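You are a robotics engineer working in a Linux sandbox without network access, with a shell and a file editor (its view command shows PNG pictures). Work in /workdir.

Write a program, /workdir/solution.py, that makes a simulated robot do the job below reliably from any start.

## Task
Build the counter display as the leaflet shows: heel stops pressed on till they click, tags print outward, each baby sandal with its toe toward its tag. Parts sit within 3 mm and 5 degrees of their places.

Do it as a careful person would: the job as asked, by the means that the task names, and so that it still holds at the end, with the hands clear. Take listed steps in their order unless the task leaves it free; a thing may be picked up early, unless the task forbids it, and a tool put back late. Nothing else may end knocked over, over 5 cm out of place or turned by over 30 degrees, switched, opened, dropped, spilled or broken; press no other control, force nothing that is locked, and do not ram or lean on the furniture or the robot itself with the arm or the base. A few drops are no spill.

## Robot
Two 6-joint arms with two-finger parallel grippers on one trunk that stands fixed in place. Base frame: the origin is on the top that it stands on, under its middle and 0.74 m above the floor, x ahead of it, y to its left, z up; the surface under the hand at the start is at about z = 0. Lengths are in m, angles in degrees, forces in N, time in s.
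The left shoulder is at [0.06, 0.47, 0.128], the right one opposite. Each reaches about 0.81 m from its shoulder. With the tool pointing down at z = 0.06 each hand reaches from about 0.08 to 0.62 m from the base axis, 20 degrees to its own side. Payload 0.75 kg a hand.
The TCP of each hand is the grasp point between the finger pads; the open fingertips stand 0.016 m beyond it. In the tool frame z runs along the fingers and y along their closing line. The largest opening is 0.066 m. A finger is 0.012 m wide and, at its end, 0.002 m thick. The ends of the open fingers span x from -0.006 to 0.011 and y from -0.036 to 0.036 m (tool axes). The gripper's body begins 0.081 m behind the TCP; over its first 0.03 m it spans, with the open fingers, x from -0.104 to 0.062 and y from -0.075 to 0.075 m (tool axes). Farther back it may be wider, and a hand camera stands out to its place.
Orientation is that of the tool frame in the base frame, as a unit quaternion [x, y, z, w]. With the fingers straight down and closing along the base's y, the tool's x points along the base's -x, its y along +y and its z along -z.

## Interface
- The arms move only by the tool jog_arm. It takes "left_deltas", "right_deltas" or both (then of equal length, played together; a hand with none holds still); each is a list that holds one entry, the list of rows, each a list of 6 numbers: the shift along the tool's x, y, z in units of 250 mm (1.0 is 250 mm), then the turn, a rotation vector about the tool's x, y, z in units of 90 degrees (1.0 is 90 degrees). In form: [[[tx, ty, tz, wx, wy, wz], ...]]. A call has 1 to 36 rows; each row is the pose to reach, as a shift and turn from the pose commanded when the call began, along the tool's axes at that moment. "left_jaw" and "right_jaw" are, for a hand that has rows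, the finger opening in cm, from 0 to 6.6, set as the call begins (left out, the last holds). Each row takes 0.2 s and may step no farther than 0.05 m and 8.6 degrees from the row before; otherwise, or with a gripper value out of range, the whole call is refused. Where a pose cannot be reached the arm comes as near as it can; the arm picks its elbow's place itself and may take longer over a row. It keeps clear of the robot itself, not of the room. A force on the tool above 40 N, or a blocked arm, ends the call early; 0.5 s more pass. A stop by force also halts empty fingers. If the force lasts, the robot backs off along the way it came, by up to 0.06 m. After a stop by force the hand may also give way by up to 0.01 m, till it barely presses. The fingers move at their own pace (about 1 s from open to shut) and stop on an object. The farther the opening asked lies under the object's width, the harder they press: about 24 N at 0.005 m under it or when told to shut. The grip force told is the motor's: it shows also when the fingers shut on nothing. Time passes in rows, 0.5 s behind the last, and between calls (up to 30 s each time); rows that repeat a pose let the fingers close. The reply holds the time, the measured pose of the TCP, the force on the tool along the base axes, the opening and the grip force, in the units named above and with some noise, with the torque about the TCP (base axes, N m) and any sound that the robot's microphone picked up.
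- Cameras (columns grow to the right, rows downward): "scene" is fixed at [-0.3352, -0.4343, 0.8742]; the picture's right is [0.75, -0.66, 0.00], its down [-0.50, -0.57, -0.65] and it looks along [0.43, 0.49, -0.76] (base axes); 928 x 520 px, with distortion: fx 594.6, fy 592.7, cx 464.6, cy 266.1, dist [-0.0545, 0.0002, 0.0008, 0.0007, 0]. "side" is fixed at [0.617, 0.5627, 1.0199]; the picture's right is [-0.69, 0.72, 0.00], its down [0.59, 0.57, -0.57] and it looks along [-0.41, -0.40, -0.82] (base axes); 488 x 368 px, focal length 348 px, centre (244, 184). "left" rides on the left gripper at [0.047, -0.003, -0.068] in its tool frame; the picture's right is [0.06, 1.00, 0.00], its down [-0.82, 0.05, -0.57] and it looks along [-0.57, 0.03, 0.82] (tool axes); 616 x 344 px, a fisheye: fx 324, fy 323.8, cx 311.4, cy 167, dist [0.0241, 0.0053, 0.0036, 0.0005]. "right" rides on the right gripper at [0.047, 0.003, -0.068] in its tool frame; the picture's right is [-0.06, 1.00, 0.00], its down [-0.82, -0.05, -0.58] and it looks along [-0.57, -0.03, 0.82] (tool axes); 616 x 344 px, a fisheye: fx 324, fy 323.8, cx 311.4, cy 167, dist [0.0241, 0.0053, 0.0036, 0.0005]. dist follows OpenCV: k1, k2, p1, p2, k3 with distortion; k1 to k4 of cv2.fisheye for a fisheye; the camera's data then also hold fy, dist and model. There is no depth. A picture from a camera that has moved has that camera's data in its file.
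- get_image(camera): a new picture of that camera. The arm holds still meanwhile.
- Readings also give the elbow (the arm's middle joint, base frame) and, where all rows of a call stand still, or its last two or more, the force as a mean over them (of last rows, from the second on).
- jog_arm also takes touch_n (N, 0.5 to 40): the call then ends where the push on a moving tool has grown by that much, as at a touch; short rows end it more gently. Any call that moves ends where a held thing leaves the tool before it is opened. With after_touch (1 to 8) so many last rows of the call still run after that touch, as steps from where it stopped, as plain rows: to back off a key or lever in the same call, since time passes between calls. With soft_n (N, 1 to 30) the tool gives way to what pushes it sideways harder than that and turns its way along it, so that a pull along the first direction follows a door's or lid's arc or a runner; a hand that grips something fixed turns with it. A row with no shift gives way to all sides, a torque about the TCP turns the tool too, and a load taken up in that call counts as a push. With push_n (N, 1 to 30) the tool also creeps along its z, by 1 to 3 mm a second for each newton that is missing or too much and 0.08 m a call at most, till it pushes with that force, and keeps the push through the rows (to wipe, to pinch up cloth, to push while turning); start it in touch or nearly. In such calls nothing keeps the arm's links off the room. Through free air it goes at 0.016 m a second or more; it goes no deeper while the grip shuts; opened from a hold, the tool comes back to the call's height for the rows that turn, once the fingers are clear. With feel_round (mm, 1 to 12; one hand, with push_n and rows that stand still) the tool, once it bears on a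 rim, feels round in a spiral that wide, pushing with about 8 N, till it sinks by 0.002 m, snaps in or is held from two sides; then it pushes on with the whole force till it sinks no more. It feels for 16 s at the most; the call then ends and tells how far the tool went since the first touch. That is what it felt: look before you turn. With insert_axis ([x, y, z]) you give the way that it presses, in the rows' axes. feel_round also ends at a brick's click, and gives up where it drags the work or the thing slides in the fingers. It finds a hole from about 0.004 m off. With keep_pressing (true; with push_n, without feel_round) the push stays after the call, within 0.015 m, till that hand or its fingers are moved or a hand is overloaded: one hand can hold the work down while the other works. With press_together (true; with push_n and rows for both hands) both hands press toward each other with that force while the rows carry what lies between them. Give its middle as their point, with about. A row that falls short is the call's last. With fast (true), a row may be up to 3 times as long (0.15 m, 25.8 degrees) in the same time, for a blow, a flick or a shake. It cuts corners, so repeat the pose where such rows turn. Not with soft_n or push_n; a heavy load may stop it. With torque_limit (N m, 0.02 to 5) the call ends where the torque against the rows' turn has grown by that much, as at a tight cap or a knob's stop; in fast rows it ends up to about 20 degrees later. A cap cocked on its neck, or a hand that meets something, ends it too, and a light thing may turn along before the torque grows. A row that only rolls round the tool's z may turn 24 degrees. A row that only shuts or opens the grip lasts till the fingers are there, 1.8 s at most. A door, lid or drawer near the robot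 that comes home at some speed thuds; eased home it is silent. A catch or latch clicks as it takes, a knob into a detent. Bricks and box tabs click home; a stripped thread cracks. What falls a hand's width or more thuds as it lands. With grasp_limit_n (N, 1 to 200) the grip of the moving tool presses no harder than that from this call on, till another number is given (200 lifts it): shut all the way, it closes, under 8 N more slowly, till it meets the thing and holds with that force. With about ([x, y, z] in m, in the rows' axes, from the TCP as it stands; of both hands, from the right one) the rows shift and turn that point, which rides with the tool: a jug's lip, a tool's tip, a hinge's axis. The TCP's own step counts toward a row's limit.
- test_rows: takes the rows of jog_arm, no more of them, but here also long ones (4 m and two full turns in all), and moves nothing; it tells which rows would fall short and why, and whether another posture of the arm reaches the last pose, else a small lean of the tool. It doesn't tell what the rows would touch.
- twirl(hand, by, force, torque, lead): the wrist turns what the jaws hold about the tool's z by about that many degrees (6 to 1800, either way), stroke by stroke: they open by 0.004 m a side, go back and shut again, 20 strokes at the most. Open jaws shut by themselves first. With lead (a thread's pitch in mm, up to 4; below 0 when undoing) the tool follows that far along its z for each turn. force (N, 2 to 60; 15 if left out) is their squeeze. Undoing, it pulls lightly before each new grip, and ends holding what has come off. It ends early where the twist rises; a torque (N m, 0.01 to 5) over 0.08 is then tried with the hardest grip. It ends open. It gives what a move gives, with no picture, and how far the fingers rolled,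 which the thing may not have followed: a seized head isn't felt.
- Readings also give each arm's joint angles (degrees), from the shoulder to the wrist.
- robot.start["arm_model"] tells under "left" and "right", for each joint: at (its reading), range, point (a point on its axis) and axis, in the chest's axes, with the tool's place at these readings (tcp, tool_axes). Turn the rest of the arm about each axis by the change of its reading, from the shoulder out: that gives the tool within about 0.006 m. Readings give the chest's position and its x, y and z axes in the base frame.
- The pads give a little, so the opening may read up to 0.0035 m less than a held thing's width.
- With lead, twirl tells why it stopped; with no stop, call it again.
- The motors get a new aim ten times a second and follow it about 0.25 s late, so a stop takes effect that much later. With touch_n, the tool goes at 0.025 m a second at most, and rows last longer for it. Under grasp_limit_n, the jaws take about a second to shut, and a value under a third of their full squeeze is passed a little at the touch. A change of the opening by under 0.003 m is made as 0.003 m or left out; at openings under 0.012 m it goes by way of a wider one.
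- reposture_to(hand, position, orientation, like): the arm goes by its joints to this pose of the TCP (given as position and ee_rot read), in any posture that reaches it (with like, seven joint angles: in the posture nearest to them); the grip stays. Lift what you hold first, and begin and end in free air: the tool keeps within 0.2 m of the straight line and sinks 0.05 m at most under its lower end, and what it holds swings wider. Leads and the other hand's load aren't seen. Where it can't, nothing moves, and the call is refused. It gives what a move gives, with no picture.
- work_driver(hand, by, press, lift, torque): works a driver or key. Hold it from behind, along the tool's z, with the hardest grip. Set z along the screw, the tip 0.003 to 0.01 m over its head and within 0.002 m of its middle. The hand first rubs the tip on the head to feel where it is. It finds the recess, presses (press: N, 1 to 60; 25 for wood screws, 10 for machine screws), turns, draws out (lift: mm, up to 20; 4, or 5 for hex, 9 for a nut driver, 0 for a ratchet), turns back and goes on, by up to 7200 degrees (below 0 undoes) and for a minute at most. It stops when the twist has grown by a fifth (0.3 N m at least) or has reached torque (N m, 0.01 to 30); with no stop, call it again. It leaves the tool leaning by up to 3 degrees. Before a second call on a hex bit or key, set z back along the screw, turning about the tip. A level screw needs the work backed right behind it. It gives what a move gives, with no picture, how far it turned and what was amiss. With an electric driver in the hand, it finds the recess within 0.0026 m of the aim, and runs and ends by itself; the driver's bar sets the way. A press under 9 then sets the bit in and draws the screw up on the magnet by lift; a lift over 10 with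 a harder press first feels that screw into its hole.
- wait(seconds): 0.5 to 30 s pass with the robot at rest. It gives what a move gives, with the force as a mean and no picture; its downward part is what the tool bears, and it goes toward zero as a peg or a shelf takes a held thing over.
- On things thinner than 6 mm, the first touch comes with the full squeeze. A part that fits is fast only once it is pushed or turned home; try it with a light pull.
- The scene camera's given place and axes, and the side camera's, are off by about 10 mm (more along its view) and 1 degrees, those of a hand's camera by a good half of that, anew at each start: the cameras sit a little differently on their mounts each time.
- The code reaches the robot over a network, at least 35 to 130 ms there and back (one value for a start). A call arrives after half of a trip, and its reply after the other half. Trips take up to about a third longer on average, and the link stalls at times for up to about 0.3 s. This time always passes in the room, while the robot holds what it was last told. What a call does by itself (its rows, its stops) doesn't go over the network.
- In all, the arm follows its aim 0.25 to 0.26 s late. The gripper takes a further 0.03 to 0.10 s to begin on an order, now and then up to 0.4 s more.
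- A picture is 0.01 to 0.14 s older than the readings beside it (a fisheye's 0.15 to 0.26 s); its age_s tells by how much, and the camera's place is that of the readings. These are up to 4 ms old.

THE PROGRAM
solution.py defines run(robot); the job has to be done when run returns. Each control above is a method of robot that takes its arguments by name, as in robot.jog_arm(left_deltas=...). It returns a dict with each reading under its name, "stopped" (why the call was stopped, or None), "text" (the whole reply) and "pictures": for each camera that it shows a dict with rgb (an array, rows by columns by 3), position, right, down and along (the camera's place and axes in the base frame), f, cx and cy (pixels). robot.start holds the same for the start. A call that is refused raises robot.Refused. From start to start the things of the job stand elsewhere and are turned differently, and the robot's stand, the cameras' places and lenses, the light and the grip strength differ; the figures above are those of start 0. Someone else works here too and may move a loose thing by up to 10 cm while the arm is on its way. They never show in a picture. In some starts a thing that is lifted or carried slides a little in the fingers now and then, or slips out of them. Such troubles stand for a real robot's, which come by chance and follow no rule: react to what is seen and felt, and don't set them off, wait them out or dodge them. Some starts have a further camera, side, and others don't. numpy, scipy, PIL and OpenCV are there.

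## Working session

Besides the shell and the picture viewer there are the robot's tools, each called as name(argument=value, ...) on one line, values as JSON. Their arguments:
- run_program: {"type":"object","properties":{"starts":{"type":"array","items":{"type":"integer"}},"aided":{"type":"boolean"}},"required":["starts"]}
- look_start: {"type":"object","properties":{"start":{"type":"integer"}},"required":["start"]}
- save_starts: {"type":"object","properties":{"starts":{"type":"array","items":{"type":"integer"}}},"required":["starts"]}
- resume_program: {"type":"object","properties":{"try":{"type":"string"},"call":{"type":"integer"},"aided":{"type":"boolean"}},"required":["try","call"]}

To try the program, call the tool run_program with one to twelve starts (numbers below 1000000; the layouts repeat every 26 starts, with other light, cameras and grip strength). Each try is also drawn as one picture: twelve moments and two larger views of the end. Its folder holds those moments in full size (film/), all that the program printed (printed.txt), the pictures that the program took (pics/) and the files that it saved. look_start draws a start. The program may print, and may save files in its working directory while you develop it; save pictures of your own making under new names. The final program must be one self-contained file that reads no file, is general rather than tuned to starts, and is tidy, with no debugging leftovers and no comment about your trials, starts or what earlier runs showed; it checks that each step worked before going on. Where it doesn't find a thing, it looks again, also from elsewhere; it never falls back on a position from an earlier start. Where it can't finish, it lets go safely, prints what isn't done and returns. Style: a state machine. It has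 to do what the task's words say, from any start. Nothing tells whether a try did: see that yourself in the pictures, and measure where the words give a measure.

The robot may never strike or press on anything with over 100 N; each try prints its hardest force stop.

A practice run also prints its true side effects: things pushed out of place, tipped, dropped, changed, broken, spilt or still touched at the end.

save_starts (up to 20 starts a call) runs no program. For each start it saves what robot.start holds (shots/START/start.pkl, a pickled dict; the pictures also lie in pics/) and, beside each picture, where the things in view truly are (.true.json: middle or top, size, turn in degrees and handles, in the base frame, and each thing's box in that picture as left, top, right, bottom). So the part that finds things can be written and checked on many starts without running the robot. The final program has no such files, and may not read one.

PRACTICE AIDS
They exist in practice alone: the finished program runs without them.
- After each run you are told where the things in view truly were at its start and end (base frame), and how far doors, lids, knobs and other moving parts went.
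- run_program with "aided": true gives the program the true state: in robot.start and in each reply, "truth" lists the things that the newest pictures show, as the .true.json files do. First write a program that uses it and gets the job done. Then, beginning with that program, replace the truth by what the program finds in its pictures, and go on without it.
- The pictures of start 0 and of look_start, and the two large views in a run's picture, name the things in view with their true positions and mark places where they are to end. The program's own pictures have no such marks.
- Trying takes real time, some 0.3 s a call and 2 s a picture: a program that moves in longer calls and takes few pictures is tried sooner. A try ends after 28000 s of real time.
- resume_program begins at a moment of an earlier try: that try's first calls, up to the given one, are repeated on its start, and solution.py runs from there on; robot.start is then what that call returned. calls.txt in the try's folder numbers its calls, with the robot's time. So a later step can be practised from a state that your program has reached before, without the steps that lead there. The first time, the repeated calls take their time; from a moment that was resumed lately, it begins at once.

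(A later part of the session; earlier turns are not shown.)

```bash
cd /workdir; ls; ls src dev; wc -l src/*
```

```text
ba1.pkl
build.py
dev
lib.py
mont.py
old
pics
recal.py
runs
shots
solution.py
src
src_012
start0
t1.py
t2.py
t3.py
t4.py
t5.py
t6.py
t7.py
t8.py
t9.py
v
dev:
m1.py
m2.py
recorder.py
x1.py
x2.py

src:
a_base.py
b_space.py
c_view.py
d_parts.py
e_arm.py
f_route.py
g_calibration.py
h_room.py
i_finding.py
j_planning.py
z_job.py
  150 src/a_base.py
  128 src/b_space.py
  222 src/c_view.py
  261 src/d_parts.py
  184 src/e_arm.py
  102 src/f_route.py
  155 src/g_calibration.py
   96 src/h_room.py
  146 src/i_finding.py
  241 src/j_planning.py
  276 src/z_job.py
 1961 total
```

```bash
cd /workdir; cat src/a_*.py src/b_*.py src/c_*.py
```

```text
"""Builds the counter display: posts, shelves, heel stops, tags and sandals, in the leaflet's order.

Poses are 4x4 matrices in the base frame, in metres and radians. The hand cameras first calibrate both
arms on the base plate. Every part is then located, checked in the hand and checked at its place by
fitting its outline to the edges in a picture.
"""
import itertools
from collections import namedtuple
from functools import cache, partial

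import cv2
import numpy as np
from scipy.interpolate import CubicSpline
from scipy.spatial import cKDTree
from scipy.spatial.transform import Rotation

MM = 1e-3
DEG = np.pi / 180
X, Y, Z = np.eye(3)


# ---------------------------------------------------------------- geometry

def pose(place=(0, 0, 0), turn=None):
    T = np.eye(4)
    T[:3, 3] = place
    if turn is not None:
        T[:3, :3] = turn
    return T


def rot_x(a):
    c, s = np.cos(a), np.sin(a)
    return np.array([[1, 0, 0], [0, c, -s], [0, s, c]])


def rot_y(a):
    c, s = np.cos(a), np.sin(a)
    return np.array([[c, 0, s], [0, 1, 0], [-s, 0, c]])


def rot_z(a):
    c, s = np.cos(a), np.sin(a)
    return np.array([[c, -s, 0], [s, c, 0], [0, 0, 1]])


def rot(vector):
    return cv2.Rodrigues(np.array(vector, float))[0]


def rotvec(R):
    return Rotation.from_matrix(R).as_rotvec()


def inverse(T):
    return pose(-T[:3, :3].T @ T[:3, 3], T[:3, :3].T)


def apply(T, points):
    return np.asarray(points) @ T[:3, :3].T + T[:3, 3]


def shifted(T, by):
    moved = np.array(T)
    moved[..., :3, 3] += by
    return moved


def nudged(T, step):
    """T moved by step[:3] and turned about its own origin by step[3:], both along the outer axes."""
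    return pose(T[:3, 3] + step[:3], rot(step[3:]) @ T[:3, :3])


def difference(A, B):
    """The step that nudges B into A."""
    return np.r_[A[:3, 3] - B[:3, 3], rotvec(A[:3, :3] @ B[:3, :3].T)]


def heading(T):
    return np.arctan2(T[1, 0], T[0, 0])


def norm(v):
    return np.linalg.norm(v, axis=-1)


def unit(v):
    return v / (norm(v)[..., None] + 1e-12)


def wrap(a):
    return (a + np.pi) % (2 * np.pi) - np.pi


def line(a, b, n):
    return np.linspace(np.array(a, float), np.array(b, float), n)


def spread(shift, turn, axes=None):
    """The information matrix of a pose known to these deviations along the given axes."""
    A = np.kron(np.eye(2), np.eye(3) if axes is None else axes)
    sigma = np.r_[np.broadcast_to(shift, 3), np.broadcast_to(turn, 3)]
    return A @ np.diag(sigma ** -2.0) @ A.T


# ---------------------------------------------------------------- kinematics

UPPER_ARM, ELBOW_SET, FOREARM, HAND_LENGTH = np.hypot(0.3, 0.05955), np.arctan2(0.05955, 0.3), 0.3, 0.1997
JOINT_LOW = np.array([-100, -98, 14, -100, 12, -170]) * DEG
JOINT_HIGH = np.array([130, 66, 172, 100, 122, 170]) * DEG
DOWN = np.diag([-1.0, 1.0, -1.0])


class Chain:
    """One arm's joints. side is 1 for the right arm and -1 for the left."""

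    def __init__(self, side):
        self.side = side
        self.shoulder = np.array([0.06, -side * 0.47, 0.128])

    def frames(self, q):
        """The frames of the upper arm, the forearm and the tool, each with its z along the link."""
        s = self.side
        turret = rot_z(s * q[0])
        upper = pose(self.shoulder, turret @ rot_y(q[1]))
        elbow = self.shoulder + turret @ rot_y(q[1] + ELBOW_SET)[:, 2] * UPPER_ARM
        fore = pose(elbow, turret @ rot_y(q[1] + q[2]) @ rot_z(s * q[3]))
        R = fore[:3, :3] @ rot_y(q[4]) @ rot_z(s * q[5])
        return upper, fore, pose(elbow + FOREARM * fore[:3, 2] + HAND_LENGTH * R[:, 2], R)

    def tool(self, q):
        return self.frames(q)[2]

    def jacobian(self, q):
        return np.array([difference(self.tool(q + step), self.tool(q)) for step in 1e-5 * np.eye(6)]).T / 1e-5

    def solve(self, T):
        """The elbow-up joint angles for a tool pose or a stack of them; not a number beyond the arm's length."""
        s = self.side
        x, y, z = np.moveaxis(T[..., :3, 3] - HAND_LENGTH * T[..., :3, 2] - self.shoulder, -1, 0)
        c = (x * x + y * y + z * z - UPPER_ARM ** 2 - FOREARM ** 2) / (2 * UPPER_ARM * FOREARM)
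        turn, bend = np.arctan2(y, x), np.arccos(np.where(abs(c) > 1, np.nan, c))
        lean = np.arctan2(np.hypot(x, y), z) - np.arctan2(FOREARM * np.sin(bend), UPPER_ARM + FOREARM * c)
        cos_t, sin_t, cos_p, sin_p = (f(a)[..., None] for a in (turn, lean + bend) for f in (np.cos, np.sin))
        outward, across = cos_t * T[..., 0, :3] + sin_t * T[..., 1, :3], cos_t * T[..., 1, :3] - sin_t * T[..., 0, :3]
        under, along = cos_p * outward - sin_p * T[..., 2, :3], sin_p * outward + cos_p * T[..., 2, :3]
        return np.stack([s * turn, lean - ELBOW_SET, bend + ELBOW_SET, s * np.arctan2(across[..., 2], under[..., 2]),
                         np.arccos(np.clip(along[..., 2], -1, 1)), s * np.arctan2(along[..., 1], -along[..., 0])], -1)


# ---------------------------------------------------------------- solids and the robot's shape

Solid = namedtuple("Solid", "T half round")


def box(low, high):
    low, high = np.array(low, float), np.array(high, float)
    return Solid(pose((low + high) / 2), (high - low) / 2, False)


def cylinder(radius, bottom, top, x=0.0, y=0.0):
    return Solid(pose((x, y, (bottom + top) / 2)), np.array([radius, radius, (top - bottom) / 2]), True)


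def rod(a, b, radius):
    along = unit(b - a)
    across = unit(np.cross(along, Y if abs(along[1]) < 0.9 else X))
    return Solid(pose((a + b) / 2, np.c_[across, np.cross(along, across), along]),
                 np.array([radius, radius, norm(b - a) / 2]), True)


def placed(T, solids):
    return [solid._replace(T=T @ solid.T) for solid in solids]


def skin(solid, step):
    """Points on a solid's surface, about a step apart."""
    axes = [np.linspace(-h, h, int(np.ceil(2 * h / step)) + 1) for h in solid.half]
    grid = np.stack(np.meshgrid(*axes, indexing="ij"), -1).reshape(-1, 3)
    grid = grid[np.isclose(abs(grid), solid.half).any(1)]
    if solid.round:
        grid[:, :2] *= (abs(grid[:, :2]).max(1) / (norm(grid[:, :2]) + 1e-9))[:, None]
    return apply(solid.T, grid)


class Space:
    """A set of boxes and cylinders that can be asked for distances and lines of sight."""

    SLABS = np.array([X, Y, Z, unit(X + Y), unit(X - Y)])

    def __init__(self, solids):
        self.solids = list(solids)
        self.centre = np.array([s.T[:3, 3] for s in self.solids]).reshape(-1, 3)
        self.axes = np.array([s.T[:3, :3] for s in self.solids]).reshape(-1, 3, 3)
        self.half = np.array([s.half for s in self.solids]).reshape(-1, 3)
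        self.round = np.array([s.round for s in self.solids], bool)

    def __add__(self, solids):
        return Space(self.solids + list(solids))

    def distances(self, points, which=slice(None)):
        local = (points[None] - self.centre[which, None]) @ self.axes[which]
        half, is_round = self.half[which, None], self.round[which]
        d = abs(local) - half
        d[is_round, :, 0] = np.hypot(local[is_round, :, 0], local[is_round, :, 1]) - half[is_round, :, 0]
        d[is_round, :, 1] = -1
        return norm(np.maximum(d, 0)) + np.minimum(d.max(-1), 0)

    def gap(self, points, limit=0.03):
        """The least distance of the points from the solids, told only up to the limit."""
        middle = points.mean(0)
        near = self.distances(middle[None])[:, 0] < norm(points - middle).max() + limit
        return min(limit, self.distances(points, near).min()) if near.any() else limit

    def depth(self, eye, rays, slack=0.0):
        """How far each ray runs from the eye before it meets a solid, grown by the slack."""
        start = ((eye - self.centre)[:, None] @ self.axes) @ self.SLABS.T
        way = (rays[None] @ self.axes) @ self.SLABS.T
        way[abs(way) < 1e-9] = 1e-9
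        corners = np.where(self.round, self.half[:, 0], 1e3)
        width = np.c_[self.half, corners, corners][:, None] + slack
        a, b = (-width - start) / way, (width - start) / way
        enter, leave = np.minimum(a, b).max(-1), np.maximum(a, b).min(-1)
        return np.where((enter < leave) & (enter > 0), enter, 9.0).min(0, initial=9.0)

    def hides(self, eye, points):
        return self.depth(eye, unit(points - eye), MM) < norm(points - eye) - 6 * MM


FULL_OPENING = 0.066
FINGERTIP = 0.016
# Sections through a finger: z, then the least and greatest x and y, with y counted from the gripping face.
FINGER_SECTIONS = np.array([[-81, -32, 28, 5, 42], [-68, -32, 28, 5, 34], [-40, -23, 23, 4, 31],
                            [-25, -17, 17, 3, 20], [0, -8, 11.5, 0, 9], [16, -6, 9, 0, 2.5]]) * MM
PALM = [box((-0.04, -0.075, -0.112), (0.04, 0.075, -0.081)), box((-0.104, -0.035, -0.125), (-0.04, 0.035, -0.081)),
        box((0.04, -0.018, -0.112), (0.062, 0.018, -0.066)), box((-0.035, -0.035, -0.215), (0.035, 0.035, -0.112))]


def finger_skin():
    points = []
    for z in np.r_[np.arange(16, -24, -4), np.arange(-24, -81, -8)] * MM:
        x0, x1, y0, y1 = (np.interp(z, FINGER_SECTIONS[:, 0], column) for column in FINGER_SECTIONS.T[1:])
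        points += [(x, y, z) for x in np.linspace(x0, x1, 4) for y in (y0, y1)]
        points += [(x, (y0 + y1) / 2, z) for x in (x0, x1)]
    return np.array(points)


FINGER_SKIN = finger_skin()
PALM_SKIN = np.vstack([skin(solid, step) for solid, step in zip(PALM, (0.016, 0.016, 0.014, 0.035))])


def fingers_skin(opening):
    one = FINGER_SKIN + Y * opening / 2
    return np.vstack([one, one * [1, -1, 1]])


def link_solids(frames):
    """The upper arm, the forearm and the hand."""
    upper, fore, tool = frames
    return (placed(upper, [box((-0.03, -0.035, -0.03), (0.08, 0.035, 0.335))])
            + placed(fore, [box((-0.035, -0.045, -0.03), (0.035, 0.045, FOREARM + 0.03))])
            + placed(tool, PALM + [box((-0.03, -0.07, -0.081), (0.03, 0.07, FINGERTIP))]))


def trunk_solids():
    solids = [cylinder(0.051, 0, 0.09), rod(np.array([0, 0, 0.07]), np.array([-0.165, 0, 0.565]), 0.03),
              box((-0.19, -0.07, 0.55), (-0.03, 0.07, 0.75))]
    for y in (0.47, -0.47):
        solids += [placed(pose((0.06, y, 0), rot_z(turn * DEG)), [box((-0.104, -0.043, 0), (0.104, 0.043, 0.02))])[0] for turn in range(0, 180, 45)]
        solids += [cylinder(0.075, 0, 0.085, 0.06, y), cylinder(0.05, 0, 0.16, 0.06, y),
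                   box((-0.14, y - 0.1, 0), (0, y + 0.1, 0.06))]
    return solids


TRUNK = trunk_solids()
TABLE = box((-1, -1.5, -0.2), (1.5, 1.5, 0))


# ---------------------------------------------------------------- pictures and outline fitting

# A stretch of outline: points, the directions along it and out of it, and the image feature that is high inside.
Edge = namedtuple("Edge", "points along outward feature weight")
Fit = namedtuple("Fit", "T information matched expected")


def edge(points, along, outward, feature, weight=1.0):
    points = np.asarray(points, float)
    return Edge(points, np.broadcast_to(along, points.shape), np.broadcast_to(outward, points.shape), feature, weight)


def straight(a, b, n, outward, feature, weight=1.0):
    a, b = np.array(a, float), np.array(b, float)
    return edge(a + (np.arange(n)[:, None] + 0.5) / n * (b - a), unit(b - a), outward, feature, weight)


def arc(centre, radius, angles, feature, weight=1.0, sense=1):
    out = np.c_[np.cos(angles), np.sin(angles), np.zeros(len(angles))]
    return edge(np.asarray(centre) + radius * out, np.cross(Z, out), sense * out, feature, weight)


def rounded_rectangle(half_x, half_y, radius, z, step, feature):
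    edges = []
    for k in range(4):
        R = rot_z(k * np.pi / 2)
        a, b = (half_x, half_y) if k % 2 == 0 else (half_y, half_x)
        edges.append(straight(R @ (a, radius - b, z), R @ (a, b - radius, z), int(2 * (b - radius) / step), R @ X, feature))
        edges.append(arc(R @ (a - radius, b - radius, z), radius, (k + np.array([0.2, 0.5, 0.8])) * np.pi / 2, feature))
    return edges


def finger_outline(opening):
    """The fingers' straight edges as the hand camera sees them, in the tool frame."""
    edges = []
    for side in (1, -1):
        def at(x, y, z):
            return np.array([x, side * (y + opening / 2 / MM), z]) * MM
        edges += [straight(at(-16.85, 4.14, -25), at(-3.0, 0.27, 12.7), 14, -side * Y, "dark"),
                  straight(at(-0.5, -0.06, 16), at(4.5, -0.04, 16), 3, -side * Y, "dark"),
                  straight(at(8.4, 2.72, 14), at(15.3, 17.57, -20), 14, X, "dark")]
    return edges


FINGER_SHADOW = np.array([[-32, 8.4, -67], [-16.85, 4.1, -25], [-1.8, 0, 16], [8, 0, 16], [8, 1.9, 16], [17.8, 23.2, -33],
                          [21.5, 31, -40], [25.3, 31, -50], [26, 45, -62], [-32, 60, -67]]) * MM


class View:
    """One picture of a hand camera, with the camera's calibrated pose."""

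    def __init__(self, picture, arm, q):
        self.picture, self.arm, self.q, self.opening = picture, arm, q, arm.opening
        self.robot_shape = []
        self.rgb = np.asarray(picture["rgb"], np.float32)
        self.focal = np.array([picture["f"], picture.get("fy", picture["f"])])
        self.centre = np.array([picture["cx"], picture["cy"]])
        self.lens = np.r_[np.array(picture["dist"][:4])[::-1], 1.0]
        self.features = {}
        self.refresh()

    def refresh(self):
        """Takes over the arm's present calibration."""
        self.tool = self.arm.tool(self.q)
        self.T = self.arm.camera(self.q)
        self.eye = self.T[:3, 3]
        blocked = np.zeros(self.rgb.shape[:2], np.uint8)
        rim = np.vstack([line(a, b, 8) for a, b in zip(FINGER_SHADOW, FINGER_SHADOW[1:])]) + Y * self.opening / 2
        for side in (1, -1):
            uv = self.project(apply(self.tool, rim * [1, side, 1]))
            cv2.fillPoly(blocked, [np.round(uv).astype(np.int32)], 1)
        self.blocked = cv2.dilate(blocked, np.ones((7, 7), np.uint8)).astype(np.float32)

    def project(self, points):
        local = (points - self.eye) @ self.T[:3, :3]
        off_axis = np.hypot(local[..., 0], local[..., 1]) + 1e-12
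        angle = np.minimum(np.arctan2(off_axis, local[..., 2]), 1.7)
        return local[..., :2] * (angle * np.polyval(self.lens, angle ** 2) / off_axis)[..., None] * self.focal + self.centre

    def rays(self, uv):
        flat = (np.asarray(uv, float) - self.centre) / self.focal
        angles = np.linspace(0, 1.5, 300)
        angle = np.interp(norm(flat), angles * np.polyval(self.lens, angles ** 2), angles)[..., None]
        return np.concatenate([unit(flat) * np.sin(angle), np.cos(angle)], -1) @ self.T[:3, :3].T

    def on_level(self, uv, z):
        """Where the pixels' rays meet the plane at this height."""
        rays = self.rays(uv)
        return self.eye + rays * ((z - self.eye[2]) / np.minimum(rays[..., 2:], -1e-3))

    def sample(self, image, uv, outside=0):
        uv = uv.astype(np.float32)
        flat = uv.reshape(len(uv), -1, 2)
        values = cv2.remap(image, flat[..., 0], flat[..., 1], cv2.INTER_LINEAR, borderValue=(outside,) * 4)
        return values.reshape(uv.shape[:-1] + image.shape[2:])

    def is_clear(self, uv):
        """Whether the pixels lie in the picture and beside the fingers."""
        return self.sample(self.blocked, uv, outside=1) < 0.01

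    def depth_image(self, space, slack):
        height, width = self.rgb.shape[:2]
        uv = np.stack(np.meshgrid(np.arange(1.5, width, 4), np.arange(1.5, height, 4)), -1)
        depth = space.depth(self.eye, self.rays(uv.reshape(-1, 2)), slack).reshape(uv.shape[:2])
        return cv2.resize(depth.astype(np.float32), (width, height), interpolation=cv2.INTER_NEAREST)

    def feature(self, name):
        if name not in self.features:
            self.features[name] = FEATURES[name](self.feature, self).astype(np.float32)
        return self.features[name]

    def match(self, edges, T, reach, occluders=None, masked=True):
        """Seeks the picture's edge across each outline point, up to reach pixels away."""
        points = np.vstack([e.points for e in edges])
        along, outward = (np.vstack([getattr(e, key) for e in edges]) @ T[:3, :3].T for key in ("along", "outward"))
        names = np.concatenate([[e.feature] * len(e.points) for e in edges])
        weights = np.concatenate([[e.weight] * len(e.points) for e in edges])
        world = apply(T, points)
        uv = self.project(world)
        tangent = unit(self.project(world + 1e-4 * along) - uv)
        normal = np.c_[-tangent[:, 1], tangent[:, 0]]
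        normal *= np.sign(((self.project(world + 1e-4 * outward) - uv) * normal).sum(1))[:, None]
        steps = np.arange(-reach - 2, reach + 2.01, 0.5)
        comb = uv[:, None] + steps[:, None] * normal[:, None]
        clear = self.is_clear(comb) if masked else self.sample(np.ones_like(self.rgb[..., 0]), comb) > 0.99
        clear = clear[:, :-8] & clear[:, 8:]
        visible = clear[:, 2 * reach]
        if occluders is not None:
            visible = visible & ~occluders.hides(self.eye, world)
        colour = sum(self.sample(self.rgb, comb + k * tangent[:, None]) for k in (-1, 0, 1)) / 3
        slope = norm(colour[:, 2:] - colour[:, :-2])
        inside = np.zeros(comb.shape[:2], np.float32)
        for name in set(names):
            inside[names == name] = self.sample(self.feature(name), comb[names == name])
        drop = np.clip(inside[:, :-8] - inside[:, 8:], 0, 1)
        before, peak, after = slope[:, 2:-4], slope[:, 3:-3], slope[:, 4:-2]
        score = np.sqrt(peak) * drop * (clear & (peak >= before) & (peak > after) & (drop > 0.2) & (peak > 3))
        best = np.argmax(score / (1 + (steps[4:-4] / (reach + 1)) ** 2), 1)
        at = np.arange(len(uv)), best
        offset = steps[4:-4][best] + 0.25 * (before - after)[at] / np.minimum((before - 2 * peak + after)[at], -1e-6)
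        good = visible & (score[at] > 0)
        inner, outer = colour[:, :-8][at].mean(1), colour[:, 8:][at].mean(1)
        bloom = np.sign(inner - outer) * np.interp(np.maximum(inner, outer), (215, 245), (0.2, 0.8))
        found = uv + offset[:, None] * normal
        return Match(self, points[good], found[good], normal[good], weights[good], bloom[good], weights[visible].sum())


class Match(namedtuple("Match", "view points found normal weights bloom expected")):
    """Outline points with the edge pixels found for them; bloom is how far glare may have pushed each one."""

    def misses(self, T):
        """The pixel distances at this pose, and how they change with a nudge of it."""
        world = apply(T, self.points)
        uv = self.view.project(world[None] + np.r_[[np.zeros(3)], 1e-5 * np.eye(3)][:, None])
        across = ((uv - self.found) * self.normal).sum(-1)
        slope = (across[1:] - across[0]).T / 1e-5
        return across[0], np.c_[slope, np.cross(world - T[:3, 3], slope)]


def fit_outline(views, outline, start, prior, reaches=(8, 4, 2), occluders=None, masked=True, roughness=0.0):
    """Moves a pose until outline(eye in the pose's frame) lies on the edges in all views."""
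    T, glare = start, np.zeros(len(views))
    tolerance = max(1.0, *(roughness * view.focal[0] / norm(start[:3, 3] - view.eye) for view in views))
    for reach in np.maximum(reaches, round(2 * tolerance)):
        matches = [v.match(outline(apply(inverse(T), v.eye)), T, reach, occluders, masked) for v in views]
        for softness in (0.6, 0.3, 0.2):
            information, pull, matched = np.zeros((6, 6)), prior @ difference(T, start), 0.0
            for k, match in enumerate(matches):
                raw, slope = match.misses(T)
                miss = raw + glare[k] * match.bloom
                weight = match.weights / (1 + (miss / (softness * reach + 0.1)) ** 2) / max(0.6, 0.4 * reach) ** 2
                stiffness, coupling = 1 + weight @ match.bloom ** 2, slope.T @ (weight * match.bloom)
                glare[k] = -(weight * match.bloom) @ raw / stiffness
                information += slope.T @ (slope * weight[:, None]) - np.outer(coupling, coupling) / stiffness
                pull += slope.T @ (weight * raw) + coupling * glare[k]
                matched += match.weights[abs(miss) < tolerance].sum()
            T = nudged(T, -np.linalg.solve(information + prior, pull))
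    return Fit(T, information, matched, sum(match.expected for match in matches))


def support(fit):
    return fit.matched / max(fit.expected, 1.0)


def colour_axes(rgb):
    """Lightness, warmth (red against blue) and greenness, as logarithms."""
    r, g, b = np.moveaxis(np.log(rgb + 8), -1, 0)
    return np.stack([np.log(rgb.mean(-1) + 8), r - b, g - (r + b) / 2], -1)


def table_colour(view):
    """The colour of the large cool-toned surface in a picture."""
    colours = colour_axes(cv2.GaussianBlur(view.rgb, (0, 0), 2))[view.blocked == 0]
    colours = colours[colours[:, 0] > np.percentile(colours[:, 0], 90) - 1.0]
    return np.median(colours[colours[:, 1] < np.percentile(colours[:, 1], 5) + 0.1], 0)


def ramp(values, low, high):
    return np.clip((values - low) / (high - low), 0, 1)


FEATURES = {
    "colour": lambda f, view: colour_axes(cv2.GaussianBlur(view.rgb, (0, 0), 0.7)) - view.arm.table_colour,
    "light": lambda f, view: 2 * np.log(view.rgb.mean(2) + 8),
    "dark": lambda f, view: -f("light"),
    "lightness": lambda f, view: f("colour")[..., 0],
    "warmth": lambda f, view: f("colour")[..., 1],
    "coolness": lambda f, view: -f("warmth"),
    "tint": lambda f, view: f("colour")[..., 2],
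    "redness": lambda f, view: -2 * f("tint"),
    "greenness": lambda f, view: 4 * np.maximum(f("tint"), 0) - 0.3 * f("lightness") - 0.5 * np.maximum(f("warmth"), 0.5),
    "blueness": lambda f, view: -f("lightness") - np.maximum(f("warmth"), 0.1),
    "wood": lambda f, view: ramp(f("warmth"), 0.45, 0.6) * ramp(f("tint"), -0.12, -0.07) * ramp(f("tint"), 0.14, 0.1),
    "red": lambda f, view: ramp(f("tint"), -0.09, -0.16),
    "green": lambda f, view: ramp(f("tint"), 0.06, 0.11) * ramp(f("warmth"), 0.62, 0.55),
    "blue": lambda f, view: ramp(f("warmth"), 0.1, 0.03) * ramp(-10 * f("tint") - 0.8 * f("lightness") - 2 * f("warmth"), 0.4, 0.7),
    "black": lambda f, view: (ramp(f("lightness"), -0.15, -0.45) * ramp(f("warmth"), 0.0, 0.08) * ramp(f("warmth"), 0.4, 0.3)
                              * ramp(abs(f("tint")), 0.07, 0.05)),
    "table": lambda f, view: ramp(f("warmth"), 0.2, 0.12) * ramp(f("lightness"), -0.6, -0.4) * ramp(f("lightness"), 0.45, 0.3),
}
```

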